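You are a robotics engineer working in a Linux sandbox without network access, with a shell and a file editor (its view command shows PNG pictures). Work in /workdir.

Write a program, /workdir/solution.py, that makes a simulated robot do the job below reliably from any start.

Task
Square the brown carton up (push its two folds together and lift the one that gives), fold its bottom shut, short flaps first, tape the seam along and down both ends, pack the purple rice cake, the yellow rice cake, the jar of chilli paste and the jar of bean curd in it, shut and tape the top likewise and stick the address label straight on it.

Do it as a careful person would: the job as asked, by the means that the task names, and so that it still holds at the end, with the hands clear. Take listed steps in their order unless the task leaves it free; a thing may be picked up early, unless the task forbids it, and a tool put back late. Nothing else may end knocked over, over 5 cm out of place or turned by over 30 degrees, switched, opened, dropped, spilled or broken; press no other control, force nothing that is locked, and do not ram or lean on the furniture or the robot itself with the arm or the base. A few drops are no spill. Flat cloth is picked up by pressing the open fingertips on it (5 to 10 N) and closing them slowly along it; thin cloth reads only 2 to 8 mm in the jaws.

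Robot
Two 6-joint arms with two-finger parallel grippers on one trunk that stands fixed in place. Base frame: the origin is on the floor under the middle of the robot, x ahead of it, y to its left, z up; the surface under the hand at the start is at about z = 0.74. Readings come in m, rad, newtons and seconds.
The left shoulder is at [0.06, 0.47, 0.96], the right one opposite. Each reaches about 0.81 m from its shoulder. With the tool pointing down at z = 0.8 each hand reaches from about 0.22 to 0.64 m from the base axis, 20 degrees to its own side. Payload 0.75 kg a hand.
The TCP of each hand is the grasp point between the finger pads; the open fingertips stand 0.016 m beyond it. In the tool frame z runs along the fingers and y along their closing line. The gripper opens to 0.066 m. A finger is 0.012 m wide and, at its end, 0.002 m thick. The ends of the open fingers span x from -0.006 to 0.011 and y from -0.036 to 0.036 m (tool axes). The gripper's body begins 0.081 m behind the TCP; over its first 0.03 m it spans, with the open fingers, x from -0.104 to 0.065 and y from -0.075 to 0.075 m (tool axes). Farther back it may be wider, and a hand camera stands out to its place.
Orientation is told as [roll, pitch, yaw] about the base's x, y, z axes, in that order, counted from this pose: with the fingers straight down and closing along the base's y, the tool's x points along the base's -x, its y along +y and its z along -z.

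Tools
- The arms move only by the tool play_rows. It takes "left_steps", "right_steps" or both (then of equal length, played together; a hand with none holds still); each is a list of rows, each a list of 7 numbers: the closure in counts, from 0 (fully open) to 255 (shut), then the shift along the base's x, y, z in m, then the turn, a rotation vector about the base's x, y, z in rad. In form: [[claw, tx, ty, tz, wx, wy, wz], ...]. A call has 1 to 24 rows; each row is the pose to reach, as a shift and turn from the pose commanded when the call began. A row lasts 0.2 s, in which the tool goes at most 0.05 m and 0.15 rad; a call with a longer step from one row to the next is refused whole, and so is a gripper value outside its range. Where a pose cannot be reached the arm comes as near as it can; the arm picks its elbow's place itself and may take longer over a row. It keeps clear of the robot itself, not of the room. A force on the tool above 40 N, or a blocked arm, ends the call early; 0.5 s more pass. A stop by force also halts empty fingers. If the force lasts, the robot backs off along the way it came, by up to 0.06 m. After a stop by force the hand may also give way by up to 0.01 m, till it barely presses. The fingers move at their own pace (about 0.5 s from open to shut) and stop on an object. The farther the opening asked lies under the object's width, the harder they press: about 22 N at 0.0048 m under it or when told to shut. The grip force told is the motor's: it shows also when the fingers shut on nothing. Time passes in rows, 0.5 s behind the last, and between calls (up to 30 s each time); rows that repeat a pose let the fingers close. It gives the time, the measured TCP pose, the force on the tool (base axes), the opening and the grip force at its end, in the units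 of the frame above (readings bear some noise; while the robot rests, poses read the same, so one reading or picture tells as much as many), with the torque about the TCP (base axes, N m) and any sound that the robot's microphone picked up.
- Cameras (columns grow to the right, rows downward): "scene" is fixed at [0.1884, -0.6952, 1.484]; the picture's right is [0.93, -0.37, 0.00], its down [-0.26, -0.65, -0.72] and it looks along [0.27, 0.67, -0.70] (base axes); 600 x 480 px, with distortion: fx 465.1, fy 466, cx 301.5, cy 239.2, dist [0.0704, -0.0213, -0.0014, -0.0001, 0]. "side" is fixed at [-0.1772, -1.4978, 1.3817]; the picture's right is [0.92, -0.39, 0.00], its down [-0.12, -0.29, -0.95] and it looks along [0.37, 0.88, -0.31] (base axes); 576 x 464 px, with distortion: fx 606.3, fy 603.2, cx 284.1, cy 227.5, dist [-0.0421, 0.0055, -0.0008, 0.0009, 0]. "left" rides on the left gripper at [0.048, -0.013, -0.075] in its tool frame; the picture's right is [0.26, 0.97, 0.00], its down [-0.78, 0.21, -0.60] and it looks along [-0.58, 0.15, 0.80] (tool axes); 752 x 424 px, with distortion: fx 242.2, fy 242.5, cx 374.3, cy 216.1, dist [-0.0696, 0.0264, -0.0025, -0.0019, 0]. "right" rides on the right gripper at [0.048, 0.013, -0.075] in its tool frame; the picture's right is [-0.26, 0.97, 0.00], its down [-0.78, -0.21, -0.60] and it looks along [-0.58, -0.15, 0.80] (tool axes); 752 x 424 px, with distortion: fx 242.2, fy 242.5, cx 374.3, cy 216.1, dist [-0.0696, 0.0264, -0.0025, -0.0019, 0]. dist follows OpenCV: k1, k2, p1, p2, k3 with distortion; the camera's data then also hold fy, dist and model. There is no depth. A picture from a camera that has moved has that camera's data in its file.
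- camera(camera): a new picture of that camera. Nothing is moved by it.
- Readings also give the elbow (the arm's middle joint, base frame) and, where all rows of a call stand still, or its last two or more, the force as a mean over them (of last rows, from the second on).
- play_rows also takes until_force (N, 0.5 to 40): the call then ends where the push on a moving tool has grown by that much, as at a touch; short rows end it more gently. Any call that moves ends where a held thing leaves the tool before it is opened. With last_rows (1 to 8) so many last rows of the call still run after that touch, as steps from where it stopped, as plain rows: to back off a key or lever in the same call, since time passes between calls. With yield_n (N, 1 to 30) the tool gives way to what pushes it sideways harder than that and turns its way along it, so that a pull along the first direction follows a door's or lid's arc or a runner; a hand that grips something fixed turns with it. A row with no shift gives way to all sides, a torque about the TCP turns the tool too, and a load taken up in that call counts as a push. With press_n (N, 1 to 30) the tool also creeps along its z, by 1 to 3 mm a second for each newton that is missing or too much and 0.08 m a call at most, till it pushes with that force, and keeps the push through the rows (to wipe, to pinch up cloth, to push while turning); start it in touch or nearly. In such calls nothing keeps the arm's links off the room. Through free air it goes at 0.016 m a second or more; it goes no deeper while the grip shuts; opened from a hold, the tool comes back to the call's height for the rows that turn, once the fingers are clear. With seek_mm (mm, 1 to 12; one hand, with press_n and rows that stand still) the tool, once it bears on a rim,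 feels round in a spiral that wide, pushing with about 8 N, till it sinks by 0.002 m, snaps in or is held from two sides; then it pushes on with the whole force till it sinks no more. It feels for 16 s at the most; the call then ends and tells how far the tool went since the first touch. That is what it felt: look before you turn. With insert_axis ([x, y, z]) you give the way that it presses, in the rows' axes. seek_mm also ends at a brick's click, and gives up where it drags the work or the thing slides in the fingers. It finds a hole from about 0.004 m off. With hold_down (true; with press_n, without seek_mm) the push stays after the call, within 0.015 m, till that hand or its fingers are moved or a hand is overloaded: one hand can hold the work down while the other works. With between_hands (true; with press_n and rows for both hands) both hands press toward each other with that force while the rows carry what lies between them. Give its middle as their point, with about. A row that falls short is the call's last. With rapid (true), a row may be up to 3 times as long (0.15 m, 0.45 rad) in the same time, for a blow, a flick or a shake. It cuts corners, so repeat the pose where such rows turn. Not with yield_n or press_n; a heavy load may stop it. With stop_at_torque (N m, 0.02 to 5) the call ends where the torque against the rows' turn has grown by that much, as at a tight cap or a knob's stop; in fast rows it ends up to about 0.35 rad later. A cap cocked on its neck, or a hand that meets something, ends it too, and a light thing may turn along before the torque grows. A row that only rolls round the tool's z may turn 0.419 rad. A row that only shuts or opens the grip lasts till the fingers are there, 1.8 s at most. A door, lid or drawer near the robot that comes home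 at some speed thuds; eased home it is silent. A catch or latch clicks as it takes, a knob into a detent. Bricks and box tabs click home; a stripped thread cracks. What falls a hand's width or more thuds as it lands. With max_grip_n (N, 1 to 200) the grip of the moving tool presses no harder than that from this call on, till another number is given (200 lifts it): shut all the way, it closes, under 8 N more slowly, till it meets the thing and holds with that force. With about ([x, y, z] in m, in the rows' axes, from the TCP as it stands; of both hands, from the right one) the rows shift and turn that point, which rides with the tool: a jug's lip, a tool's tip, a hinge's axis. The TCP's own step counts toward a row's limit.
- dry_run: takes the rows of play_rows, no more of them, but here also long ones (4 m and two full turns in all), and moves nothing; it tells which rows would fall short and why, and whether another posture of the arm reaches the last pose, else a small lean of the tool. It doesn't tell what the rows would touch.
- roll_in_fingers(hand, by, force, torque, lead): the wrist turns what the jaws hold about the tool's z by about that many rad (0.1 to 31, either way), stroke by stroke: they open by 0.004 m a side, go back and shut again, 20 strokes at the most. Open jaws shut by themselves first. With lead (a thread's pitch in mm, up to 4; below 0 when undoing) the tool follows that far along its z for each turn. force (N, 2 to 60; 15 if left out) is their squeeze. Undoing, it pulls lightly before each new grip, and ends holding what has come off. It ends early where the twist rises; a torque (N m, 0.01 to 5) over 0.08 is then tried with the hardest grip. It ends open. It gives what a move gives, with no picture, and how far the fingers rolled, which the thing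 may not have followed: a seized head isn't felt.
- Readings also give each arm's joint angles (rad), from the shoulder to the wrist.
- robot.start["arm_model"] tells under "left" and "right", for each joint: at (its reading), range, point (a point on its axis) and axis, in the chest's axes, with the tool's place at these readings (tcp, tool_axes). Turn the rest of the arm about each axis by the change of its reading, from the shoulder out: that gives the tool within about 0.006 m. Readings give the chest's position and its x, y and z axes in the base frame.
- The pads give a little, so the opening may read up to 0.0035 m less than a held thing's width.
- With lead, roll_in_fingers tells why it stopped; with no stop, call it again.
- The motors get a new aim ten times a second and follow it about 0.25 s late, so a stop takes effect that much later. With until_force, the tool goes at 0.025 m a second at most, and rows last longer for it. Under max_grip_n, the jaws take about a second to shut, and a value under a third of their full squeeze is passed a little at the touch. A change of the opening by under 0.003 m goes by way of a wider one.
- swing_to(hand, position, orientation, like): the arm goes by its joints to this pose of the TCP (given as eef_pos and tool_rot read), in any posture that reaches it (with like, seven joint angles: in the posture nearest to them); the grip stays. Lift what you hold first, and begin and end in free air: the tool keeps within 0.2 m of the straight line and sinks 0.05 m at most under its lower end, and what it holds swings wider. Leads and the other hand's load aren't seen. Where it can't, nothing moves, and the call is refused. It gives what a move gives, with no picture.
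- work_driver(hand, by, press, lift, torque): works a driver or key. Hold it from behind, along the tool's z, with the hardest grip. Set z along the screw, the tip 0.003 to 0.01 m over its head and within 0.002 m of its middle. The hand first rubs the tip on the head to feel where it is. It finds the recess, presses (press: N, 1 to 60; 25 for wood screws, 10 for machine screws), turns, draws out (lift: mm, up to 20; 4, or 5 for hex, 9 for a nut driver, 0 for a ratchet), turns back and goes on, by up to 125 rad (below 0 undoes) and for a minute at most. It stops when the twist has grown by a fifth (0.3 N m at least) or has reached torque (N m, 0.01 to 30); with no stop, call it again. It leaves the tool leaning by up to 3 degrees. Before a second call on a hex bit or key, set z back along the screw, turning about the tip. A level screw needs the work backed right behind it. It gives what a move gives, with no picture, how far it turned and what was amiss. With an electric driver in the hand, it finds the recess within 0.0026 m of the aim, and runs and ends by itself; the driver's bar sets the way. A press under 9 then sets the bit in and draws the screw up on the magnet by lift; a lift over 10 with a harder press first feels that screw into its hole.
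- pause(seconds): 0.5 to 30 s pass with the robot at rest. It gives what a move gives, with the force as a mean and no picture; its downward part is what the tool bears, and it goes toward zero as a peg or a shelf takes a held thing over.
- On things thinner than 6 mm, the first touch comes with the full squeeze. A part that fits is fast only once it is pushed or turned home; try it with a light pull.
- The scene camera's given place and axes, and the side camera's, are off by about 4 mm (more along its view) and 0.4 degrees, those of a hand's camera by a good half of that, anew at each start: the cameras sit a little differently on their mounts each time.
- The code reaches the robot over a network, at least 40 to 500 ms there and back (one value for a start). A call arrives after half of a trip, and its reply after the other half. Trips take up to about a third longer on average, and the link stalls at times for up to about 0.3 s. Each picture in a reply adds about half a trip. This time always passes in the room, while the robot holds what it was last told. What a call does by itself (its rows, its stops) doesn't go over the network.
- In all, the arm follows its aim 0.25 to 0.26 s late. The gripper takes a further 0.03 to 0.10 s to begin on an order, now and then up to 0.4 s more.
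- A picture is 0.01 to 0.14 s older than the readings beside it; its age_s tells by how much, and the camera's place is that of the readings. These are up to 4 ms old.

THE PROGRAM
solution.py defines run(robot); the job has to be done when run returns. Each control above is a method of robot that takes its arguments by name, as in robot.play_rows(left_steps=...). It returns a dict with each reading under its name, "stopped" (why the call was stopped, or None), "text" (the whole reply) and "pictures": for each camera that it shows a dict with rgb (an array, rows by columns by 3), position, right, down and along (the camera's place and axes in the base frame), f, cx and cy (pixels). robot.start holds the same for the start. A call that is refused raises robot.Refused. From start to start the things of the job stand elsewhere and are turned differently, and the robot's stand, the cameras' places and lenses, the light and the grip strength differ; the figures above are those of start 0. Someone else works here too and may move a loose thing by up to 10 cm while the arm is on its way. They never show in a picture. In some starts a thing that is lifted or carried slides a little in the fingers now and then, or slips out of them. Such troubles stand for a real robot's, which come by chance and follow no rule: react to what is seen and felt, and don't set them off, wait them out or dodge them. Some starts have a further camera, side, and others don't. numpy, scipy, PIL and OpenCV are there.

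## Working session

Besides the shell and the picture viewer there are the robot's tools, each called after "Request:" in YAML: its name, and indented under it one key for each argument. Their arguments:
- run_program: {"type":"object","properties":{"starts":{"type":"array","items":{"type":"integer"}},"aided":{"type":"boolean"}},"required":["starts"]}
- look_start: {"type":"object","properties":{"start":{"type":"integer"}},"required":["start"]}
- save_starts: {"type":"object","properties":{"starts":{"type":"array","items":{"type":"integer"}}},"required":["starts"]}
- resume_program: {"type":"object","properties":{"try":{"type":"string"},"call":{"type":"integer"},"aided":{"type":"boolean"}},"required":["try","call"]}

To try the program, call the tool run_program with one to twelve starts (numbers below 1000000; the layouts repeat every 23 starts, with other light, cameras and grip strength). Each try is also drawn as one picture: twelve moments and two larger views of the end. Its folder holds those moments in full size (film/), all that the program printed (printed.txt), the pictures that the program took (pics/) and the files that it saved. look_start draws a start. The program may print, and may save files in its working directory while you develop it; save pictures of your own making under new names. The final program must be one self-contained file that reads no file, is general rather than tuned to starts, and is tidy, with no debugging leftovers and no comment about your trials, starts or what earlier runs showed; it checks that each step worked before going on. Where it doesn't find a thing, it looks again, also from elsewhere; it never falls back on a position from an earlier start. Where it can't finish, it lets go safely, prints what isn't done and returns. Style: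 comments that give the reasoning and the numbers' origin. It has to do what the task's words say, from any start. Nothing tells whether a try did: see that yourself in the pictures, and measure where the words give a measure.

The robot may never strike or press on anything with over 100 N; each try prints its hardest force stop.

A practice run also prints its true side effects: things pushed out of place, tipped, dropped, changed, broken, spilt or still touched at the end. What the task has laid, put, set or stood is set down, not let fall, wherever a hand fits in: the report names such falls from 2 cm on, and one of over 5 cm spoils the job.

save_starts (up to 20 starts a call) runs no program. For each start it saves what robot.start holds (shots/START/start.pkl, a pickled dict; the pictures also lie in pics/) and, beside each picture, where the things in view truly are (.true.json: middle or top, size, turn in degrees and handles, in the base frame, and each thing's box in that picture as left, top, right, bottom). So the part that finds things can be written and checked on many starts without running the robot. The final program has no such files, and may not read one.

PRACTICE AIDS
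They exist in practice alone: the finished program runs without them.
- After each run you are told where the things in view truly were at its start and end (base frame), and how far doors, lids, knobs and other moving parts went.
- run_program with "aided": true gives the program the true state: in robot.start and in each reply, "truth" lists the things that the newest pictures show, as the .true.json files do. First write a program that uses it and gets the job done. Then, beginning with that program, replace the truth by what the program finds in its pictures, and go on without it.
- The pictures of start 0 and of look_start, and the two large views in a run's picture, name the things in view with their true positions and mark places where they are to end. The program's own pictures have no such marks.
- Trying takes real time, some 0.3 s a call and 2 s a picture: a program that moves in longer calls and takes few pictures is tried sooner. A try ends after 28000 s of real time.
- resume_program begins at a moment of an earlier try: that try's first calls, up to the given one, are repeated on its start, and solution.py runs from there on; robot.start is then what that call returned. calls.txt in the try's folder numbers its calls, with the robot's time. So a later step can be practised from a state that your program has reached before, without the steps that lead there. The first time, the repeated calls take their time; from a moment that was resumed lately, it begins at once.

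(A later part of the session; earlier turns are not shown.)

```bash
cd /workdir; cat src/motion.py src/square.py
```

```text
from room import *

# ---------------------------------------------------------------- moving

class Robot:
    """Moves both arms through way points, with the joints' give and friction allowed for."""

    def __init__(self, robot):
        self.robot, self.room = robot, Room()
        self.left, self.right = Arm("left", robot.start), Arm("right", robot.start)
        self.arms = (self.left, self.right)

    def read(self, reply):
        for arm in self.arms:
            arm.read(reply)

    def note(self, thing, place):
        """Take note of where a thing now is; None if it has left the table."""
        thing.place = place
        if place:
            self.room.put(thing.name, thing.shape(place))
        else:
            self.room.drop(thing.name)

    def move(self, paths, step=0.03, swing=0.1, hold=0, **options):
        """Play the paths, at most `step` m and `swing` rad a row.

        Returns False where the robot stopped the move."""
        paths = listed(paths)
        ways = {arm: [arm.goal] for arm in paths}
        for targets in zip(*paths.values()):
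            pairs = [(ways[arm][-1], target) for arm, target in zip(paths, targets)]
            count = int(np.ceil(max(max(np.linalg.norm(b.p - a.p) / step, np.linalg.norm(rotvec(b.R @ a.R.T)) / swing,
                                        np.linalg.norm(b.push - a.push) / 5, 1) for a, b in pairs)))
            for arm, (a, b) in zip(paths, pairs):
                ways[arm] += [a.toward(b, k / count) for k in range(1, count + 1)]
        plans = {arm: arm.plan(ways[arm][1:] + ways[arm][-1:] * hold) for arm in paths}
        rows = self.split_long_rows(plans)
        calls = -(-len(rows) // 24)
        for part in np.array_split(np.arange(len(rows)), calls):
            steps = {arm.name + "_steps": [] for arm in paths}
            for k in part:
                for arm, (way, _, _, (p, R)) in zip(paths, rows[k]):
                    arm.gap = arm.gap if way.gap is None else way.gap
                    steps[arm.name + "_steps"].append([float(value) for value in (
                        255 * (1 - arm.gap / FULL_OPENING), *(p - arm.command[0]), *rotvec(R @ arm.command[1].T))])
            reply = self.robot.play_rows(**steps, **options)
            self.read(reply)
            for arm, row in zip(paths, rows[part[-1]]):
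                arm.goal, arm.q_goal, arm.slack, arm.command = row
            if reply["stopped"]:
                for arm in self.arms:
                    arm.rebase()
            for arm in self.arms:
                # Everything that is carried is at least 0.02 m thick.
                if arm.held and arm.width < 0.008:
                    self.note(arm.held, Place(*arm.point(arm.load[1])[:2], arm.held.place.yaw))
                    arm.held.fall()
                    arm.empty()
                    raise Slipped("the %s hand lost what it held" % arm.name)
            if reply["stopped"]:
                return False
        return True

    @staticmethod
    def split_long_rows(plans):
        """Rows for all arms, with further ones put in where the commands lie too far apart."""
        rows, before = [], [arm.command for arm in plans]
        for row in zip(*plans.values()):
            count = int(np.ceil(max(max(np.linalg.norm(p - p0) / 0.048, np.linalg.norm(rotvec(R @ R0.T)) / 0.145, 1)
                                    for (p0, R0), (_, _, _, (p, R)) in zip(before, row))))
            for t in np.arange(1, count + 1) / count:
                rows.append([(*state, (p0 + (p - p0) * t, slerp(R0, R, t)))
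                             for (p0, R0), (*state, (p, R)) in zip(before, row)])
            before = [entry[3] for entry in row]
        return rows

    def go(self, paths, within=None, **options):
        """A move through free air; with `within` (m) it is corrected until it is that near."""
        paths = listed(paths)
        if not self.move(paths, **options):
            raise Failed("a hand met something on its way")
        for arm in paths:
            if arm.adrift:
                p, R = arm.command
                arm.command, arm.adrift = (p + arm.p - arm.goal.p, arm.R @ arm.goal.R.T @ R), False
                self.move({arm: arm.goal})
        for _ in range(3 if within else 0):
            off = [arm for arm in paths if np.linalg.norm(arm.behind()) > within]
            if not off:
                break
            for arm in off:
                if np.linalg.norm(arm.p - arm.goal.p) > 0.016:
                    raise Failed("the %s hand is held up on its way" % arm.name)
                error = arm.q_goal - arm.q
                if abs(arm.q[4]) < 0.3:
                    error[[3, 5]] = 0
                # A joint that stopped short needs a longer lead; one that overshot leads the other way.
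                short = error * arm.slack > 0
                arm.bias = np.clip(arm.bias + error * np.where(short, 1.0, 0.5), -0.02, 0.02)
                arm.q_goal = arm.q_goal - error
            self.move({arm: arm.goal for arm in off})

    def grip(self, arm, gap, **options):
        self.move({arm: arm.goal.moved(gap=gap)}, hold=2, **options)

    def travel(self, ways, pace=1.0):
        """A wide move, {arm: way point}, by the joints and over whatever stands in between."""
        for arm in self.arms:
            if arm not in ways:
                self.room.put("other arm", arm_shape(arm))
        routes = {arm: self.room.route(arm, way) for arm, way in ways.items()}
        self.room.drop("other arm")
        paths = {arm: [] for arm in ways}
        for leg in range(3):
            count = int(np.ceil(max(np.abs(q[leg + 1] - q[leg]).max() for q in routes.values()) / 0.2))
            for arm, q in routes.items():
                paths[arm] += [Way(*arm.fk(between)[:2]) for between in np.linspace(q[leg], q[leg + 1], count + 1)[1:]]
                arm.bias = np.zeros(6)
        self.go({arm: paths[arm][:-1] + [way] for arm, way in ways.items()}, step=0.045 * pace, swing=0.14 * pace)

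    def bear(self, ways, reach):
        """Press on surfaces whose places are known only within `reach`, with the way points' pushes.

        A soft arm comes to rest on the surface whatever it was told, so its way point is moved to
        there until the two agree, or until a held tool begins to pry the fingers apart.
        Returns, for each arm, how far along its push the way point went."""
        shifts = dict.fromkeys(ways, 0.0)
        widest = {arm: arm.width + 0.0013 if arm.held else np.inf for arm in ways}
        for _ in range(6):
            self.move({arm: way.moved(unit(way.push) * shifts[arm]) for arm, way in ways.items()}, step=0.006)
            ahead = {arm: -arm.behind() @ unit(way.push) * (arm.width < widest[arm]) for arm, way in ways.items()}
            shifts = {arm: shifts[arm] + ahead[arm] for arm in ways}
            if max(map(abs, shifts.values())) > reach:
                break
            if max(map(abs, ahead.values())) < 0.003:
                return shifts
        raise Failed("a hand finds nothing to bear on")

    def withdraw(self):
        """Both hands stop pushing and come back along their fingers and up; empty ones open a little first."""
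        def back(arm, distance, up):
            return Way(arm.p - arm.R[:, 2] * distance + Z * up, arm.R, gap=None if arm.held else max(arm.gap, 0.03))

        for arm in self.arms:
            for paths in ([back(arm, 0, 0)] * 3, [back(arm, 0.03, 0.01), back(arm, 0.05, 0.06)]):
                try:
                    self.move({arm: paths}, step=0.015)
                except Failed:
                    break
from goods import *

# ---------------------------------------------------------------- squaring the carton up


def see_flat(w):
    if not w.find(w.flat, w.stand_back(w.flat.place.centre * vec(0, 1, 1) + X * max(w.flat.place.centre[0], 0.36)), 0.2):
        raise Failed("the flat carton is not to be seen")


def slide_flat(w):
    """Slide the flat carton to its place under both hands' fingertips, which grip better than the table."""
    goal, gun = w.plan.flat, gun_shape(w.gun.place)

    def room_for_hands(place):
        return min(w.room.room_for(arm, [arm.eased(way)], [w.flat.name]) for arm, way in beside_the_folds(w, place).items())

    for _ in range(4):
        start = w.flat.place
        if start.near(goal, 0.012, 4) and room_for_hands(start) > min(room_for_hands(goal) - 0.005, 0.006):
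            return
        v = np.clip(0.43 - (start.centre[0] + goal.centre[0]) / 2, -0.09, 0.09)

        def fingers(place, height=0.0, force=0.0):
            return {arm: Way(place.at(-apart * arm.side, v, 0.011 + height), frame(lean(unit(place.v + place.u * arm.side), 20), -place.v),
                             FINGERTIP, -Z * force, 0.03) for arm in w.arms}

        for apart in (0.165, 0.14, 0.115):
            if all(w.room.room_for(arm, [arm.eased(way)], [w.flat.name]) > 0.012 for arm, way in fingers(start).items()):
                break
        # Sideways first or last, whichever keeps farther from the gun.
        corner = max((start.toward(goal, 0.5), Place(start.centre[0], *goal.values[1:]), Place(*start.values[:1], goal.centre[1], start.yaw)),
                     key=lambda place: min(separation(flat_shape(place.toward(end, t)), gun) for end in (start, goal) for t in (0, 0.5, 0.9)))
        w.travel(fingers(start, 0.06))
        w.go(fingers(start, 0.01))
        sunk = w.bear(fingers(start, 0.004, 6), 0.02)
        w.move([{arm: way.moved(-Z * (sunk[arm] + 0.002)) for arm, way in fingers(place, 0.004, 6).items()} for place in (corner, goal)],
               step=0.012, swing=0.03)
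        w.go({arm: Way(arm.point(FINGERTIP) + Z * 0.05, arm.goal.R, FINGERTIP) for arm in w.arms})
        w.note(w.flat, goal)
        see_flat(w)
    if not w.flat.place.near(goal, 0.015, 5):
        raise Failed("the flat carton would not slide to its place")


def at_the_foot(w, heel, angle, force=0.0):
    """The left fingertips as a stop for the left wall's foot; the hand leans away as the wall rises."""
    u, tilt = w.tube[0].u, np.interp(angle, [36, 80], [6, 50])
    return Way(heel + u * 0.012 * (1 - cos_sin(tilt)[0]), frame(lean(u, tilt), -u), HEEL, u * force, 0.03)


def part_the_layers(w, rise):
    """Squeeze the two folds and lift the right one, which gives.

    The layers part only if a fingertip's corner bears on the crease itself, `rise` above the table."""
    left, right = w.arms
    for _ in range(3):
        planned = w.flat.place
        w.travel(beside_the_folds(w, planned, 0.1))
        if w.find(w.flat, w.look(*w.arms), 0.2) and w.flat.place.near(planned, 0.015, 4):
            break
        slide_flat(w)
    flat = w.flat.place
    u, ready = flat.u, beside_the_folds(w, flat)
    axes = {arm: way.R for arm, way in ready.items()}
    w.go(beside_the_folds(w, flat, 0.01), within=0.003)
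    w.bear({arm: way.moved(push=-Z * 9) for arm, way in ready.items()}, 0.014)
    near, far = left.point(TOE) + u * 0.013, right.point(TOE) - u * 0.013 + Z * rise
    w.move({left: Way(near, axes[left], TOE, -Z * 4), right: Way(far, axes[right], TOE)}, step=0.005)
    w.go({right: right.goal}, within=0.0012)

    def squeeze(force, lift):
        return {left: Way(near, axes[left], TOE, u * force - Z * 4),
                right: Way(far + Z * lift - u * lift ** 2 / 0.45, axes[right], TOE, -u * force)}

    # The hands follow their push until the folds stop them.
    for _ in range(5):
        w.move(squeeze(7, 0), step=0.004, hold=1)
        closed = (left.point(TOE) - near) @ u, (right.point(TOE) - far) @ u
        near, far = near + u * closed[0], far + u * closed[1]
        span = np.linalg.norm(right.point(TOE) - left.point(TOE))
        if closed[0] - closed[1] < 0.004 and span < FLAT[0] + 0.01 and right.force @ u > 4 or span < FLAT[0] - 0.03:
            break
    for force, lift in ((9, 0.02), (14, 0.035), (19, 0.045), (14, 0.06)):
        w.move(squeeze(force, lift), step=0.01)
    # With the fold 0.06 m up, a carton that has opened is 0.007 m shorter than one that only tilts.
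    if not 0.003 < span - np.linalg.norm(right.point(TOE) - left.point(TOE)) < 0.02:
        w.move([squeeze(7, 0.02), squeeze(0, 0)], step=0.01)
        raise Failed("the carton's layers did not part")
    w.tube = Place(*(far - u * (WIDTH + LENGTH / 2))[:2], flat.yaw), 22


def fold_at(place, angle):
    """The upper right fold of the carton on its side."""
    c, s = cos_sin(angle)
    return place.at(LENGTH / 2 + WIDTH * c, 0, WIDTH * s + BOARD)


def in_the_crease(place, angle, force=0.0):
    """The corners of the right fingertips in the groove of the upper right fold."""
    c, s = cos_sin(angle)
    u = place.u
    return Way(fold_at(place, angle) - Z * 0.002, frame(lean(-u, 15), u), TOE, ((Z * c - u * s) * 0.5 - (u * c + Z * s)) * force, 0.03)


def astride_the_fold(place, angle, force=0.0, down=0.0, above=0.007):
    """The open right hand with one finger behind the right wall, to push it, and the other over the top."""
    u, tilt = place.u, np.interp(angle, [90, 135], [25, 3])
    inside = np.interp(angle, [65, 90], [0.073, 0.06])
    return Way(fold_at(place, angle) - u * inside + Z * above, frame(lean(-u, tilt), -place.v), vec(0, FULL_OPENING / 2, 0.016),
               (Z * cos_sin(angle)[0] * 0.5 - u) * force - Z * down, FULL_OPENING)


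def take_hold(w):
    """Put the hands to a carton that stands part of the way open."""
    (place, angle), (left, right) = w.tube, w.arms

    def beside(out, up):
        return {left: at_the_foot(w, place.at(-LENGTH / 2 - 0.01 - out, 0, up), angle),
                right: astride_the_fold(place, angle).moved(place.u * wide + Z * up)}

    # The outer finger comes down as far beyond the fold as the gun allows.
    for wide in (0.04, 0.033, 0.026, 0.02):
        if w.room.room_for(right, [right.eased(beside(0, 0)[right])], ["carton"]) > 0.003:
            break
    w.travel(beside(0.02, 0.07))
    w.go(beside(0.018, 0.008), within=0.003)
    w.bear({left: beside(0.015, 0)[left].moved(push=-Z * 9)}, 0.025)
    w.move({left: left.goal.moved(place.u * 0.015, push=-Z * 3), right: astride_the_fold(place, angle, 2)}, step=0.005)


def raise_the_walls(w, right_hand, last):
    """Swing the right fold up about the crease below it, while the left fingers keep the carton from leaving.

    They also push the carton along, so that the left hand has room to lean back."""
    (start, first), (left, right) = w.tube, w.arms
    u = start.u
    heel = left.point(HEEL) + Z * 0.0025 - at_the_foot(w, np.zeros(3), first).at
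    slide = max((w.plan.squared.centre - start.centre) @ u, 0.005)
    for count, angle in enumerate(np.linspace(min(first + 6, last), last, 8)):
        slid = slide * min(count / 3, 1)
        w.tube = start.moved(u=slid), angle
        if not w.move({left: at_the_foot(w, heel + u * slid, angle, 4), right: right_hand(*w.tube, np.interp(angle, [28, 45], [5, 3]))}, step=0.01):
            raise Failed("the carton jammed as it was raised")


def leave_the_foot(w):
    u, clear = w.tube[0].u, w.left.goal.moved(push=Z * 0)
    w.go({w.left: [clear.moved(Z * 0.015 - u * 0.01), clear.moved(Z * 0.08 - u * 0.05),
                   Way(clear.at + Z * 0.17 - u * 0.19, frame(lean(u, 40), -u), HEEL)]})


def open_up(w):
    """Raise the walls once and let them back: they stay far enough open for a better hold."""
    raise_the_walls(w, in_the_crease, 80)
    w.robot.pause(seconds=2)
    place = w.tube[0]
    w.move({w.right: [in_the_crease(place, angle, 1) for angle in (70, 60, 50, 40, 32)]}, step=0.015)
    w.go({w.right: w.right.goal.moved(place.u * 0.025 + Z * 0.04, push=Z * 0)})
    leave_the_foot(w)
    w.tube = place, 32


def overbend(w):
    """Push the walls on to where their creases stop, at 135 degrees: held there, they spring back to square.

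    The right hand presses on the top, so that friction holds the carton when the left hand has to leave."""
    right = w.right
    raise_the_walls(w, astride_the_fold, 90)
    place = w.tube[0].moved(u=-right.behind() @ w.tube[0].u)

    def on_the_top(angle, down=0.0, drive=0.0):
        return astride_the_fold(place, angle, drive, down, height)

    height = 0.0
    height = -w.bear({right: on_the_top(92, 10, 1.5)}, 0.03)[right] - 0.002
    w.move({right: on_the_top(93, 13, 2)})
    leave_the_foot(w)
    w.move({right: [on_the_top(*stage) for stage in ((100, 13, 1.5), (110, 11, 1), (120, 9, 1), (128, 7, 1), (133, 7, 0.5))]}, step=0.01)
    w.bear({right: on_the_top(134, 8)}, 0.03)
    w.robot.pause(seconds=8)
    place = place.moved(u=-right.behind() @ place.u)
    w.move({right: [on_the_top(angle, 4) for angle in (125, 115, 105, 95, 89)]}, step=0.01)
    w.go({right: on_the_top(89).moved(Z * 0.045 + place.u * 0.015)})
    w.tube = place, 90


def see_tube(w, views=None):
    """Measure the place and the walls' angle of the carton on its side."""
    place, angle = w.tube
    w.room.put("carton", tube_shape(place, angle))
    views = views or w.stand_back(place.at(z=0.1))
    fit = w.fit_carton(views, lambda x, y, yaw, angle: tube_shape(Place(x, y, yaw), angle),
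                       [(*place.values, guess) for guess in (angle, 55, 20)], (0.02, 0.02, 5, 10))
    w.tube = Place(*fit.values[:3]), fit.values[3]
    return w.tube


def square_up(w):
    rises = itertools.cycle((0.0035, 0.002, 0.005, 0.003))
    for _ in range(7):
        if w.tube and see_tube(w)[1] > 78:
            return
        if w.tube and w.tube[1] > 10:
            take_hold(w)
            overbend(w)
            continue
        if w.tube:
            w.note(w.flat, w.tube[0].moved(u=WIDTH / 2))
            w.room.drop("carton")
            w.tube = None
        slide_flat(w)
        try:
            part_the_layers(w, next(rises))
        except Failed:
            w.withdraw()
            see_flat(w)
            continue
        w.note(w.flat, None)
        open_up(w)
    raise Failed("the carton does not stay square")


def push_tube_away(w):
    """Push the carton on its side away from the arms' plate, with both hands' fingertips at the edge of its upper flap."""
    start = w.tube[0]
    end = Place(w.plan.squared.centre[0], start.centre[1], -90)

    def behind(place, back=0.0, up=0.0):
        return {arm: Way(place.at(-arm.side * 0.08, -FLAT[1] / 2 - 0.004 - back, WIDTH - 0.01 + up),
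                         frame(lean(place.u * arm.side, 15), -place.v), FINGERTIP, gap=0.0) for arm in w.arms}

    w.travel(behind(start, 0.015, 0.05))
    w.go([behind(start, 0.015), behind(start), behind(start.toward(end, 0.5)), behind(end), behind(end, 0.015), behind(end, 0.015, 0.05)], step=0.008)
    w.tube = end, w.tube[1]
    see_tube(w)


def stand_on_its_top(w):
    """Lift the carton by both short bottom flaps; it swings down and is set on its top flaps."""
    end, grip = w.plan.standing, -0.119

    def pinch(place, v, height, turned=0.0, gap=None, back=0.0):
        """The left wrist can follow less than half of the carton's turn."""
        return {arm: Way(place.at(-arm.side * LENGTH / 2, v, height) - R[:, 2] * back, R, gap=gap)
                for arm, part in zip(w.arms, (0.44, 1)) for R in [turn(place.u, -turned * part) @ frame(lean(place.v, 48), -place.v)]}

    for _ in range(3):
        # The hands' cameras stand out 0.095 m behind the pinch and have to stay in front of the arms' plate;
        # so the fingers also come in high.
        if min(way.p[0] for way in pinch(w.tube[0], grip, 0).values()) < SLAB[:, 0].max() + 0.1:
            push_tube_away(w)
        place, angle = w.tube
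        start = place.moved(u=0.1 / np.tan(np.radians(angle)))
        w.travel(pinch(start, -0.14, 0.2, 0, 0.05, 0.04))
        w.go([pinch(start, grip, 0.126, back=0.045), pinch(start, grip, 0.126), pinch(start, grip, 0.095)], within=0.002)
        # The right hand turns the carton; the left grip is so light that its flap turns between the pads.
        w.move(pinch(start, grip, 0.095, gap=0.0), hold=5, max_grip_n=2)
        w.grip(w.right, 0.0, max_grip_n=15)
        # The turn keeps just behind what the rise allows, so the far end skims the table.
        w.move([pinch(start.toward(end, t), grip * (1 - t), height, turned) for t, height, turned in
                ((0.1, 0.15, 10), (0.3, 0.22, 28), (0.6, 0.27, 52), (0.85, 0.29, 70), (1, 0.29, 84))], step=0.02)
        w.grip(w.right, 0.0, max_grip_n=2)
        standing = HEIGHT / 2 + FLAP + 0.0055 - grip
        w.move(pinch(end, 0, standing, 84), step=0.01)
        w.move(pinch(end, 0, standing, 84, 0.03), hold=2, max_grip_n=200)
        w.go(pinch(end, 0, standing, 70, back=0.05))
        w.carton = Carton(end, UPSIDE_DOWN)
        w.expect()
        views = w.stand_back(w.carton.at())
        try:
            w.see_carton(views)
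            return
        except Failed:
            see_tube(w, views)
    raise Failed("the carton could not be stood on its top")
```

```bash
cd /workdir; cat src/fold.py src/pack.py src/label.py
```

```text
from square import *

# ---------------------------------------------------------------- folding flaps
# A crease springs back: held for some seconds at an angle, a flap comes to rest at 0.8 of it less 24 degrees.
# The long flaps pass only over short ones that lie level, so those are bent far into the carton.


def on_flap(carton, inward, angle, radius, R, point, force=0.0, gap=None, aside=0.0):
    """A tool point on the outside of the short flap that folds along `inward`."""
    c, s = cos_sin(angle)
    outside = Z * s - inward * c
    hinge = carton.at(0, aside, -0.005) - inward * LENGTH / 2
    return Way(hinge + (inward * s + Z * c) * radius + outside * 0.003, R, point, -outside * force, gap)


def on_short_flap(carton, inward, angle, force=0.0, flipped=False):
    """Fingertips that follow a short flap down into the carton, bearing first with one corner, then the other."""
    side = 1 if flipped else -1
    corners = (0.008, -0.006) if flipped else (-0.006, 0.008)
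    return on_flap(carton, inward, angle, 0.06, frame(lean(inward, np.interp(angle, [60, 150], [32, 3])), inward * side),
                   vec(np.interp(angle, [60, 120], corners), 0, 0.016), force, 0.01)


# The fingertips' way with a long flap: (inward from the wall, above the rim, push inward, push down).
LONG_FLAP_WAY = ((0, 0.066, 2, 0), (0.018, 0.064, 4, 1), (0.033, 0.058, 4, 1.5), (0.047, 0.048, 3, 2.5),
                 (0.058, 0.033, 2, 3.5), (0.064, 0.017, 1, 4), (0.066, 0, 0, 6))


def on_long_flap(carton, arm, inside, height, across=0.0, down=0.0):
    """Open fingers, well apart along the flap so that the carton does not turn.

    Each hand has that side up, and leans so far, as keeps its wrist's joints away from their ends."""
    inward = -carton.place.v * arm.side
    leans, corner = ((44, 35), HEEL) if arm.side > 0 else ((34, 28), TOE)
    return Way(carton.at(-0.035, 0, height + 0.002) + inward * (inside - WIDTH / 2 - 0.002),
               frame(lean(inward, np.interp(inside, [0.02, 0.06], leans)), Z * arm.side), corner, inward * across - Z * down, 0.06)


def fold_long_flaps(w, *arms):
    """These hands fold the long flaps on their sides and keep them down."""
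    carton = w.carton
    height, inside = ({arm: 0.062 * cos_sin(min(carton.long[int(arm is w.left)], 0))[k] for arm in arms} for k in (0, 1))
    w.travel({arm: on_long_flap(carton, arm, inside[arm] - 0.032, 0.085) for arm in arms})
    w.go({arm: on_long_flap(carton, arm, inside[arm] - 0.022, height[arm]) for arm in arms}, within=0.003)
    for stages in (LONG_FLAP_WAY[:2], LONG_FLAP_WAY[2:3], LONG_FLAP_WAY[3:4], LONG_FLAP_WAY[4:]):
        went = w.move({arm: [on_long_flap(carton, arm, *stage) for stage in stages] for arm in arms}, step=0.011)
        if not went or max(np.linalg.norm(arm.behind()) for arm in arms) > 0.024:
            raise Failed("a long flap jams on a short one")


def leave_long_flaps(w):
    w.robot.pause(seconds=7)
    w.go({arm: [on_long_flap(w.carton, arm, *stage[:2]) for stage in LONG_FLAP_WAY[-2:1:-1]]
          + [on_long_flap(w.carton, arm, -0.03, 0.08)] for arm in w.arms})
    w.expect(short=(90, 90), long=(50, 50))


def check_long_flaps(w):
    """The light carton can slide away from a flap that is pushed. That one is then folded again, with the other held down."""
    carton = w.carton
    for _ in range(3):
        w.see_carton(long=((52, 52), (90, 90), (52, 0), (0, 52)))
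        if min(carton.long) > 35:
            return
        for arm in w.arms if carton.long[0] < carton.long[1] else w.arms[::-1]:
            fold_long_flaps(w, arm)
        leave_long_flaps(w)
    raise Failed("a long flap stays up")


def drag_by_flap(w, goal, distance=0.015, degrees=5):
    """Bring the open carton this near to its place, by the long flap on its right."""
    carton, right = w.carton, w.right

    def pinch(place, up=0.0, gap=None):
        along = -lean(-place.v, carton.long[0])
        return Way(place.at(0.03, -WIDTH / 2, carton.rim) + along * (FLAP - 0.022 + up), frame(-along, place.u), gap=gap)

    for _ in range(3):
        start, end = carton.place, goal.moved(yaw=-right.twist)
        if start.near(goal, distance, degrees):
            return
        w.travel({right: pinch(start, 0.06, 0.04)})
        w.go({right: pinch(start)}, within=0.002)
        w.grip(right, 0.0)
        w.move({right: [pinch(start.toward(end, t)) for t in np.linspace(0, 1, 9)]}, step=0.02)
        w.grip(right, 0.04)
        w.go({right: pinch(end, 0.06)})
        w.expect(place=goal)
        w.see_carton()
        # The flap lines up with the pads, so the carton shows by how much the hand is turned from its readings.
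        right.twist = np.clip(right.twist + carton.place.yaw - goal.yaw, -7, 7)
    if not carton.place.near(goal, distance + 0.01, degrees + 3):
        raise Failed("the carton could not be brought to its place")


def spread_long_flaps(w):
    """Bend the long flaps outward, so that a hand's rail passes between them and the short flaps cannot catch on them.

    The hands push from within as each other's mirror image, the left with its fingers well apart;
    otherwise the light carton would turn or go out of square."""
    carton = w.carton
    drag_by_flap(w, w.plan.packing)
    u, v = carton.place.u, carton.place.v

    def inside(angle, force=0.0, up=0.0):
        """Without an angle each hand stands just within its flap."""
        return {arm: Way(carton.at(-0.04, arm.side * (WIDTH / 2 - 0.006), up - BOARD) + (Z * c + out * s) * 0.068,
                         frame(lean(unit(u / 2 - out), 9), turn(Z, roll) @ -out), FINGERTIP, (out * c - Z * s) * force, gap)
                for arm, roll, gap, flap in zip(w.arms, (0, -30), (0.06, 0.0), carton.long[::-1])
                for out, (c, s) in [(v * arm.side, cos_sin(-10 - max(flap, -10) if angle is None else angle))]}

    w.travel(inside(None, 0, 0.055))
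    w.go(inside(None, 0, 0.04), within=0.003)
    w.move([inside(None, 0, 0.008)] + [inside(angle, 2) for angle in (10, 25, 40, 60)], step=0.01, hold=10)
    w.go([inside(30, 0, 0.02), inside(30, 0, 0.05)])
    w.expect(long=(-25, -25))
    w.see_carton()


def start_short_flaps(w):
    """Fold both short flaps most of the way, each with the upper finger of an open hand.

    The light carton slides away from the stiffer crease until the other hand's lower finger stops it at the wall."""
    carton = w.carton

    def astride(tilt, out=0.0, force=0.0):
        return {arm: Way(carton.at(z=-0.016) - inward * (LENGTH / 2 + 0.004 + out), frame(lean(inward, tilt), -carton.place.v),
                         vec(0.002, arm.side * FULL_OPENING / 2, 0.016), inward * force, FULL_OPENING)
                for arm in w.arms for inward in [carton.place.u * arm.side]}

    w.travel(astride(55, 0.075))
    w.go(astride(55, 0.055), within=0.003)
    w.move([astride(55, 0.035, 1), astride(55, 0.015, 4), astride(53, 0, 4), astride(35, 0, 3), astride(18, 0, 2)], step=0.012, hold=8)
    w.go([astride(50, 0.01), astride(55, 0.05)])


def bend_short_flaps(w):
    """Both hands bend the short flaps far into the empty carton. Returns whether they got there."""
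    carton = w.carton

    def short_flaps(angle, force=0.0):
        return {arm: on_short_flap(carton, carton.place.u * arm.side, angle, force, flipped=True) for arm in w.arms}

    if min(carton.short) < 35:
        start_short_flaps(w)
    w.travel({arm: way.moved(Z * 0.03, gap=way.gap) for arm, way in short_flaps(-10).items()})
    w.go(short_flaps(-10), within=0.003)
    for angles in ((10, 30, 40, 50, 60, 70), (80, 90, 100, 110, 120), (130, 140), (150, 157)):
        w.go([short_flaps(angle, 3) for angle in angles], step=0.02)
        bent = max(np.linalg.norm(arm.behind()) for arm in w.arms) < 0.014
        if not bent:
            break
    w.robot.pause(seconds=7 if bent else 0.5)
    w.move([short_flaps(angle) for angle in range(angles[-1], min(angles[-1] - 1, 59), -10)], step=0.02)
    w.go({arm: arm.goal.moved(Z * 0.08) for arm in w.arms})
    return bent


def fold_bottom(w):
    for _ in range(4):
        w.see_carton()
        if max(w.carton.long) > -7:
            spread_long_flaps(w)
        drag_by_flap(w, w.plan.standing, 0.025, 10)
        if bend_short_flaps(w):
            break
    else:
        raise Failed("the short flaps do not go down")
    w.expect(short=(90, 90))
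    w.see_carton()
    drag_by_flap(w, w.plan.taping)
    fold_long_flaps(w, *w.arms)
    leave_long_flaps(w)


def fold_top(w):
    """The goods leave room to overbend only the near short flap; the right hand holds the far one down.

    It stands astride the right long flap, so its outer finger also keeps the carton from sliding."""
    carton, (left, right) = w.carton, w.arms
    w.see_carton()
    u = carton.place.u
    astride = turn(u, 20) @ frame(lean(-u, 40), -Z)

    def short_flaps(angle, force=0.0):
        """On its way down the outer finger keeps 0.015 m from the wall, and the hand's body outside the long flap's end."""
        finger = vec(np.interp(angle, [30, 70], [-0.006, 0.008]), -FULL_OPENING / 2, 0.016)
        radius = min(0.062, inside / cos_sin(max(angle, 1))[1])
        return {left: on_short_flap(carton, u, angle, force),
                right: on_flap(carton, -u, angle, radius, astride, finger, force * 0.062 / radius,
                               FULL_OPENING, np.interp(angle, [40, 90], [-0.062, -0.041]))}

    inside = 0.044
    w.travel({arm: way.moved(Z * 0.04, gap=way.gap) for arm, way in short_flaps(-20).items()})
    w.go(short_flaps(-20), within=0.003)
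    w.move([short_flaps(angle, 2) for angle in range(0, 41, 10)], step=0.02)
    for inside in (0.044, 0.034, 0.026):
        w.go([short_flaps(angle, 3) for angle in (50, 60, 70, 80, 90, 98, 106)], step=0.02)
        if right.behind()[2] > -0.018:
            break
        w.go([short_flaps(angle, 2) for angle in (70, 45)], step=0.02)
    else:
        raise Failed("the far short flap does not go down")
    w.move({right: right.goal.moved(carton.place.v * 0.011)}, step=0.005)
    # The cakes stop the near flap at about 146 degrees.
    w.move({left: [on_short_flap(carton, u, angle, 3) for angle in range(105, 156, 10)]}, step=0.02)
    w.robot.pause(seconds=10)
    w.move({left: [on_short_flap(carton, u, angle) for angle in range(135, 59, -15)]}, step=0.02)
    w.expect(short=(90, 90))
    fold_long_flaps(w, left)
    leaving = right.goal.moved(push=Z * 0)
    w.go({right: [leaving.moved(carton.place.axes @ offset) for offset in (vec(0.02, -0.02, 0.02), vec(0.07, -0.04, 0.06))]})
    w.expect(long=(carton.long[0], 90))
    fold_long_flaps(w, right)
    leave_long_flaps(w)


def roll_over(w, start, on_end=False):
    """Clamp the carton between the open left fingers, which roll it over, and the right fingertips as a pivot.

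    That takes half a turn; or a quarter, if it stands on its end."""
    left, right = w.arms
    # The clamp sits at the carton's centre of weight, this far from its bottom.
    depth = 0.085
    start, height = (start.moved(u=depth - UPSIDE_DOWN / 2), LENGTH / 2) if on_end else (start, UPSIDE_DOWN - depth)

    def clamp(t, force=9.0, out=0.0, up=0.0):
        (c, s), roll = ((1, 0), 25 - 90 * t) if on_end else (cos_sin(180 * t), -20 - 180 * t)
        place = start.toward(w.plan.packing, t)
        # Half-way, with the left hand level, the carton is swung to where that wrist is not stretched.
        v = place.moved(yaw=(-10 - place.yaw) * s).v
        at = place.at(z=np.interp(t, [0, 1], [height, depth]) + up)
        half = WIDTH / 2 + 0.002 + out
        return {left: Way(at + v * (half + 0.007 * abs(cos_sin(42 * c)[1])), turn(v, roll) @ frame(lean(-v, 90 - 42 * c), Z),
                          (0.002, 0, 0.016), -v * force, FULL_OPENING),
                right: Way(at - v * half, frame(lean(turn(Z, 20) @ v, 60), Z), (0.008, 0, 0.016), v * force, 0.0)}

    w.travel(clamp(0, 0, 0.04, 0.1))
    w.go(clamp(0, 0, 0.015), within=0.002)
    w.move(clamp(0), step=0.005)
    w.expect(place=w.plan.packing, rim=UPRIGHT, short=(0, 0), long=(0, 0))
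    w.move([clamp(t, up=0.045 + 0.07 * abs(cos_sin(180 * t)[1]) ** 0.5) for t in (0, 0.05, *np.arange(1, 11) / 10)], step=0.015)
    w.move(clamp(1, up=-0.002), step=0.008)
    w.go([clamp(1, 0, 0.02), clamp(1, 0, 0.04, 0.04)])


def turn_over(w):
    carton = w.carton
    if carton.rim == UPSIDE_DOWN:
        roll_over(w, carton.place)
    for _ in range(3):
        w.room.put("carton", carton.shape(*carton.values) + on_end_shape(carton.place))
        views = w.stand_back(carton.at(z=0.02))
        upright = w.best_fit(views, carton.shape, [carton.values], (0.02, 0.02, 5, 3, 8, 8, 8, 8))
        on_end = w.best_fit(views, lambda *values: on_end_shape(Place(*values)), [carton.place.values], (0.02, 0.02, 5))
        if on_end.agreement < upright.agreement + 0.03:
            break
        w.room.put("carton", on_end.parts)
        roll_over(w, Place(*on_end.values), on_end=True)
    w.see_carton(views)
    drag_by_flap(w, w.plan.packing)
from fold import *

# ---------------------------------------------------------------- packing


def put_in(w, thing, side):
    """Cakes lie side by side at the near end, jars stand at the far end; `side` is -1 or 1."""
    left, place = w.left, w.carton.place
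    u, pitch = place.u, packing_pitch(thing)
    # The hand turns or rolls a little, which keeps its rail in the middle of the opening.
    if isinstance(thing, Jar):
        R, at, slant = turn(u, side * 7) @ turn(Z, side * 20) @ frame(lean(u, pitch), -u), place.at(0.068, side * 0.031, grasp_height(thing) + 0.009), 0.025
    else:
        R, at, slant = turn(u, side * 13) @ frame(lean(u, pitch), -u), place.at(-0.03, side * 0.029, 0.033), 0
    over = Way(place.at(-0.02, 0, 0.245), frame(lean(u, 26), -u))
    entry, low = Way(at - u * slant + Z * 0.12, R), Way(at - u * slant * 0.4 + Z * 0.04, R)
    w.travel({left: over}, pace=0.7)
    w.go({left: entry}, within=0.003)
    w.move({left: [low, Way(at, R)]}, step=0.01)
    # The outstretched arm is soft: a flap that brushes the hand holds it up by 0.003 m a newton.
    for push in (3, 6):
        if left.behind()[2] < -0.011:
            w.move({left: Way(at, R, push=-Z * push)})
    if left.behind()[2] < -0.02:
        w.go({left: [entry, over]}, step=0.02)
        raise Failed("the %s does not go down into the carton" % thing.name)
    left.empty()
    w.grip(left, 0.062)
    thing.place = Place(*at[:2], place.yaw)
    w.move({left: [low, entry, over]}, step=0.02)


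def pack(w):
    carton = w.carton

    def packed(thing):
        return np.all(np.abs(carton.place.local(thing.place.centre)[:2]) < (LENGTH / 2, WIDTH / 2))

    if max(carton.long) > -7:
        spread_long_flaps(w)
    w.rest(w.right)
    for thing, side in zip(w.goods, (-1, 1, -1, 1)):
        if not packed(thing):
            pitch = packing_pitch(thing)
            if best_grasp(w, w.room, thing, thing.place, (pitch,))[1] < 0.004:
                move_aside(w, thing)
            pick(w, thing, (pitch,))
            put_in(w, thing, side)
        w.room.drop(thing.name)
    views = w.stand_back(carton.at())
    w.see_carton(views)
    for thing in w.goods:
        if not thing.search(views, w.alike(thing), 0.06) and w.find(thing, views) and not packed(thing):
            raise Failed("the %s lies outside the carton" % thing.name)
from tape import *

# ---------------------------------------------------------------- the label


def pinching(along, pitch):
    """The left fingers one above the other, pointing along a level direction and so many degrees down."""
    return frame(lean(along, 90 - pitch), -np.cross(Z, along))


def way_to_the_label(w):
    """Way points to the label's free end, and from there upward; and by how much the hand stands askew to it.

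    Near the arms' plate the hand has to be steeper, and askew where the forearm would have to make a half turn."""
    place, best = w.feeder.place, (-np.inf,)
    # The end overhangs by 0.023 m. A pinch that has missed it fell short, so each further one goes deeper.
    depth = 0.019 + 0.006 * (w.pinches % 3)
    for askew, pitch in itertools.product(range(0, 31, 5), range(20, 56, 5)):
        ways = [Way(place.at(depth - LABEL[0] / 2 - back, 0, FEEDER[2] + 0.001 + up),
                    pinching(turn(Z, askew) @ place.u, np.interp(up, [0.02, 0.14], [pitch, 21])), FINGERTIP, gap=0.03)
                for back, up in ((0.03, 0.05), (0.026, 0), (0, 0), (0.005, 0.02), (0.02, 0.05), (0.03, 0.1), (0.04, 0.16))]
        clear = w.room.room_for(w.left, ways, [w.feeder.name])
        if clear > -0.01:
            postures = np.array([w.left.posture(way) for way in ways])
            if postures[:, 3].max() < 0 and np.abs(np.diff(postures, axis=0)).max() < 0.7:
                best = max(best, (min(clear, 0.012) - 0.0007 * askew - 0.0005 * abs(pitch - 30), askew, ways), key=lambda entry: entry[0])
    if len(best) == 1:
        raise Failed("the label is out of reach")
    _, askew, ways = best
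    return ways[:3], [way.moved(gap=0.0) for way in ways[3:]], askew


def take_label(w):
    """Pinch the end that overhangs the feeder and peel the label up. Returns how far the hand is askew to it."""
    left, feeder = w.left, w.feeder
    for _ in range(4):
        planned = feeder.place
        w.travel({left: w.gaze(left, planned.at(z=FEEDER[2]), planned.u, 15, 0.13)})
        if not w.find(feeder, [w.view("left", left)], 0.05, left):
            w.find_again(feeder, left)
        elif feeder.place.near(planned, 0.035, 20):
            break
    (above, before, pinch), peel, askew = way_to_the_label(w)
    w.travel({left: above})
    w.go({left: before}, within=0.002)
    w.go({left: pinch}, within=0.002)
    w.grip(left, 0.0)
    w.pinches += 1
    w.move({left: peel}, step=0.009)
    return askew


def see_label(w, shape, spread, views):
    """Fit the label against the shut carton; None if it does not show."""
    return w.fit_on_carton(views, shape, spread, lambda parts, _: outlines_of(views, parts, (LIGHT,), behind=(BROWN, ORANGE, GREEN), slack=0.02, least=300))


def stick_label(w):
    """Lay the hanging label along the middle of the left long flap, far end first, and press it on."""
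    carton, (left, right) = w.carton, w.arms
    askew = take_label(w)
    u, v, aside = carton.place.u, carton.place.v, 0.036
    twist, shift = np.eye(3), 0.0

    def holding(x, z, gap=None):
        """Higher up the hand is flatter, which keeps its last joint within range."""
        R = twist @ pinching(carton.place.u, np.interp(z, [0.04, 0.09], [30, 21]))
        return Way(carton.at(x, aside + shift, z + 0.001) + R @ FINGERTIP, R @ turn(Y, -askew), FINGERTIP, gap=gap)

    def hanging(place, du, dv, dz, yaw, roll, *droops):
        """The label bends at its thirds; beyond the fingers it droops from their 21 degrees to about 46."""
        axes = place.axes @ turn(Z, yaw) @ turn(X, roll)
        spine = np.cumsum([np.zeros(3)] + [lean(X, 90 - pitch) * LABEL[0] / 3 for pitch in vec(21, 40, 46) + (0, *droops)], axis=0)
        return [place.at(du - 0.027, aside + dv, carton.rim + dz + 0.0925) + np.vstack([spine + Y * side * LABEL[1] / 2 for side in (-1, 1)]) @ axes.T]

    def lying(place, du, dv, yaw):
        return [place.moved(du, aside + dv, yaw).box(LABEL, z=carton.rim + BOARD / 2)]

    def pressing(x, z, force=0.0, y=0.0):
        return Way(carton.at(x, aside + y, z + 0.001), frame(lean(v, 15), -v), HEEL, -Z * force, 0.03)

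    def press(x):
        w.go({right: [pressing(x, 0.03), pressing(x, 0.01)]})
        w.move({right: pressing(x, 0, 8)}, step=0.005, hold=2)

    w.travel({left: holding(-0.023, 0.11)}, pace=0.6)
    w.go({left: holding(-0.023, 0.09)}, within=0.002)
    seen = False
    for toward in (0.8, 0.5, 0.8):
        w.travel({right: w.gaze(right, carton.at(0.01, 0.02, 0.03), v - u * toward, 20, 0.13)})
        error = see_label(w, hanging, (0.008, 0.01, 0.008, 6, 4, 8, 8), w.look(right))
        if error is not None:
            seen, shift, twist = True, shift - error[1], turn(u, -error[4]) @ turn(Z, -error[3]) @ twist
            w.go({left: holding(-0.023, 0.09)}, within=0.002)
            if abs(error[1]) < 0.003 and abs(error[3]) < 2:
                break
    if not seen:
        raise Failed("the label is not in the fingers")
    w.travel({right: pressing(0.04, 0.09, y=-0.04)})
    w.go({left: [holding(x, z) for x, z in ((-0.025, 0.069), (-0.033, 0.056), (-0.042, 0.04), (-0.048, 0.018))]}, step=0.006)
    press(0.035)
    w.grip(left, 0.015)
    w.move({left: holding(-0.085, 0.025)}, step=0.006)
    w.go({left: holding(-0.12, 0.09)})
    for x in (0, -0.03):
        w.go({right: right.goal.moved(Z * 0.02, push=Z * 0)})
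        press(x)
    w.go({right: [pressing(-0.03, 0.03), pressing(-0.03, 0.09, y=-0.03)]})
    laid = see_label(w, lying, (0.02, 0.01, 8), w.stand_back(carton.at()))
    w.rest(left, right)
    if laid is None:
        raise Failed("the label does not show on the carton")
```

```bash
cd /workdir; cat dev/tracer.txt; cat dev/tr.sh; grep -n "lay_near_wall" runs/097_start80/trace.txt | head -30
```

```text
# ---- development trace
import traceback, pickle, sys
class _Tap:
    grip = {}
    def __init__(s, robot):
        s._r = robot; s.start = robot.start; s.t = 0; s.calls = 0; s.Refused = robot.Refused
    def __getattr__(s, name):
        def call(**k):
            r = getattr(s._r, name)(**k); s.t = r.get('time', s.t); s.calls += 1
            s.grip.update({k: r[k + '_grip_force'] for k in ('left', 'right') if k + '_grip_force' in r})
            if r.get('stopped'): _trace('!', _caller(), r['stopped'][:200])
            return r
        return call
def _mm(e): return ','.join('%d' % round(x * 1e3) for x in e)
def _trace(*a):
    with open('trace.txt', 'a') as f: print('%4.0f' % _T.t, *a, file=f)
def _caller():
    f = [f for f in traceback.extract_stack() if f.filename == _caller.__code__.co_filename and f.name[0] not in '<_' and f.name not in ('move', 'go', 'grip', 'travel', 'bear', 'call')][-1]
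    return '%s:%d' % (f.name, f.lineno)
def _wrap(owner, name, after):
    old = owner[name] if isinstance(owner, dict) else getattr(owner, name)
    def _new(*a, **k):
        r = None
        try:
            r = old(*a, **k); return r
        finally:
            try: after(r, *a)
            except Exception as e: _trace('trace error', repr(e))
    owner.__setitem__(name, _new) if isinstance(owner, dict) else setattr(owner, name, _new)
_wrap(Robot, 'move', lambda r, w, paths: _trace('#%d %s' % (_T.calls, _caller()), ' | '.join('%s p%s e%s F%s w%.1f' % (a.name[0], _mm(a.point(a.goal.point)), _mm(-a.behind()), _mm(a.force / 1e3), a.width * 1e3) + (' g%.0f' % _T.grip[a.name] if a.held else '') for a in listed(paths))))
_wrap(Worker, 'find', lambda f, w, thing, *a: _trace('#%d find' % _T.calls, thing.name, *((thing.place.values.round(3), '%d/%.2f' % (f.support, f.agreement), getattr(thing.shape, '__name__', None) or getattr(thing.shape, 'roll', '')) if f else ('NOT FOUND',))))
_wrap(Worker, 'best_fit', lambda f, *a: _trace('#%d carton' % _T.calls, _caller(), f.values[:2].round(3), f.values[2:].round(), '%d/%.2f' % (f.support, f.agreement)))
_wrap(Worker, 'fit_on_carton', lambda r, *a: _trace('#%d on carton' % _T.calls, _caller(), None if r is None else r.round(3)))
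_wrap(globals(), 'bare_spots', lambda r, w: _trace('bare', r and [_mm(x) for x in r]))
_wrap(Failed, '__init__', lambda r, e, *a: 'cannot reach' in a[0] or _trace('(%s) %s' % (_caller(), a[0])))
def _mark(r, w, name, step):
    _trace('done' if r else 'GIVEN UP', name, '@%d' % _T.calls)
    import io
    class P(pickle.Pickler):
        def persistent_id(s, o):
            if (isinstance(o, type) or type(o).__name__ == 'function') and globals().get(o.__name__) is o: return o.__name__
    d = dict(w.__dict__); d.pop('robot'); d['things'] = {k: t.place for k, t in w.things.items()}
    for k in ('flat', 'gun', 'feeder', 'goods', 'leaflet'): d.pop(k)
    b = io.BytesIO(); P(b).dump(d); _marks[name] = ((_T.t, _T.calls), b.getvalue()); pickle.dump(_marks, open('marks_built.pkl', 'wb'))
_marks = {}
_wrap(globals(), 'attempt', _mark)
_run = run
def run(robot):
    global _T
    np.set_printoptions(precision=3, suppress=True, linewidth=200)
    _T = _Tap(robot); _run(_T)
#!/bin/bash
# tr.sh RUN_START pattern
grep -E "$2" /workdir/runs/${1/_/_start}/trace.txt | cut -c1-${3:-200}
232: 493 #265 lay_near_wall:2332 r p311,-34,971 e-1,-4,-5 F-1,0,-3 w21.7 g30
233: 495 #266 lay_near_wall:2333 r p314,-29,959 e3,0,8 F0,1,8 w22.9 g30
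234: 496 #267 lay_near_wall:2333 r p311,-31,959 e0,-1,1 F0,0,1 w22.9 g31
235: 499 #268 lay_near_wall:2334 r p254,7,950 e4,2,20 F-1,1,7 w22.9 g31
236: 501 #269 lay_near_wall:2335 l p397,-89,961 e-4,-3,1 F-3,4,-1 w65.9
240: 505 #273 lay_near_wall:2337 l p393,-90,932 e-7,-3,2 F-1,3,18 w65.8
241: 506 #274 lay_near_wall:2340 r p262,8,950 e6,0,20 F-1,-4,4 w22.9 g32
253: 522 #286 lay_near_wall:2342 r p280,-8,973 e2,-3,3 F1,-4,-3 w22.1 g30
254: 524 #287 lay_near_wall:2340 r p280,-14,950 e8,2,20 F-2,3,7 w23.0 g32
262: 536 #295 lay_near_wall:2342 r p282,-24,968 e1,-3,-2 F1,-4,-4 w21.6 g31
263: 538 #296 lay_near_wall:2344 r p289,-13,946 e4,1,16 F-1,2,6 w23.1 g31
264: 541 #297 lay_near_wall:2345 r p336,-45,921 e35,-21,26 F0,1,6 w24.5 g31
265: 544 #298 lay_near_wall:2346 r p343,-44,912 e42,-21,15 F1,5,4 w25.7 g31
266: 547 #299 lay_near_wall:2347 r p278,-12,982 e-1,-1,-5 F0,-3,-7 w21.7 g31
351: 724 #394 lay_near_wall:2332 r p311,-25,976 e0,1,0 F1,0,-3 w21.6 g31
352: 726 #395 lay_near_wall:2333 r p311,-24,956 e1,3,5 F-1,0,5 w22.8 g31
353: 727 #396 lay_near_wall:2333 r p310,-25,956 e-1,2,0 F1,0,1 w22.8 g31
354: 730 #397 lay_near_wall:2334 r p247,13,930 e-3,3,3 F-1,1,-2 w21.8 g30
355: 732 #398 lay_near_wall:2335 l p395,-86,961 e-4,-2,1 F-3,5,-1 w65.5
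359: 736 #402 lay_near_wall:2337 l p391,-88,932 e-7,-3,2 F-2,4,18 w65.7
360: 737 #403 lay_near_wall:2340 r p259,30,927 e-5,4,0 F0,-6,-4 w21.8 g31
364: 746 #407 lay_near_wall:2342 r p251,34,969 e1,0,2 F1,-4,-4 w22.4 g31
365: 748 #408 lay_near_wall:2340 r p230,-2,924 e2,1,-3 F-2,4,-5 w22.4 g31
370: 757 #413 lay_near_wall:2342 r p228,-3,970 e1,0,3 F2,-4,-4 w22.7 g31
371: 759 #414 lay_near_wall:2340 r p241,22,929 e0,1,2 F1,-4,-4 w22.7 g31
377: 770 #420 lay_near_wall:2342 r p242,20,969 e1,0,2 F0,-4,-5 w22.5 g31
378: 771 #421 lay_near_wall:2340 r p237,10,924 e2,1,-3 F-1,5,-5 w22.5 g30
384: 782 #427 lay_near_wall:2342 r p236,9,969 e2,0,2 F1,-4,-5 w22.7 g31
385: 784 #428 lay_near_wall:2344 r p239,18,927 e0,2,0 F0,1,-3 w22.6 g31
386: 786 #429 lay_near_wall:2345 r p254,8,894 e-1,2,2 F-10,6,-3 w23.0 g31
```

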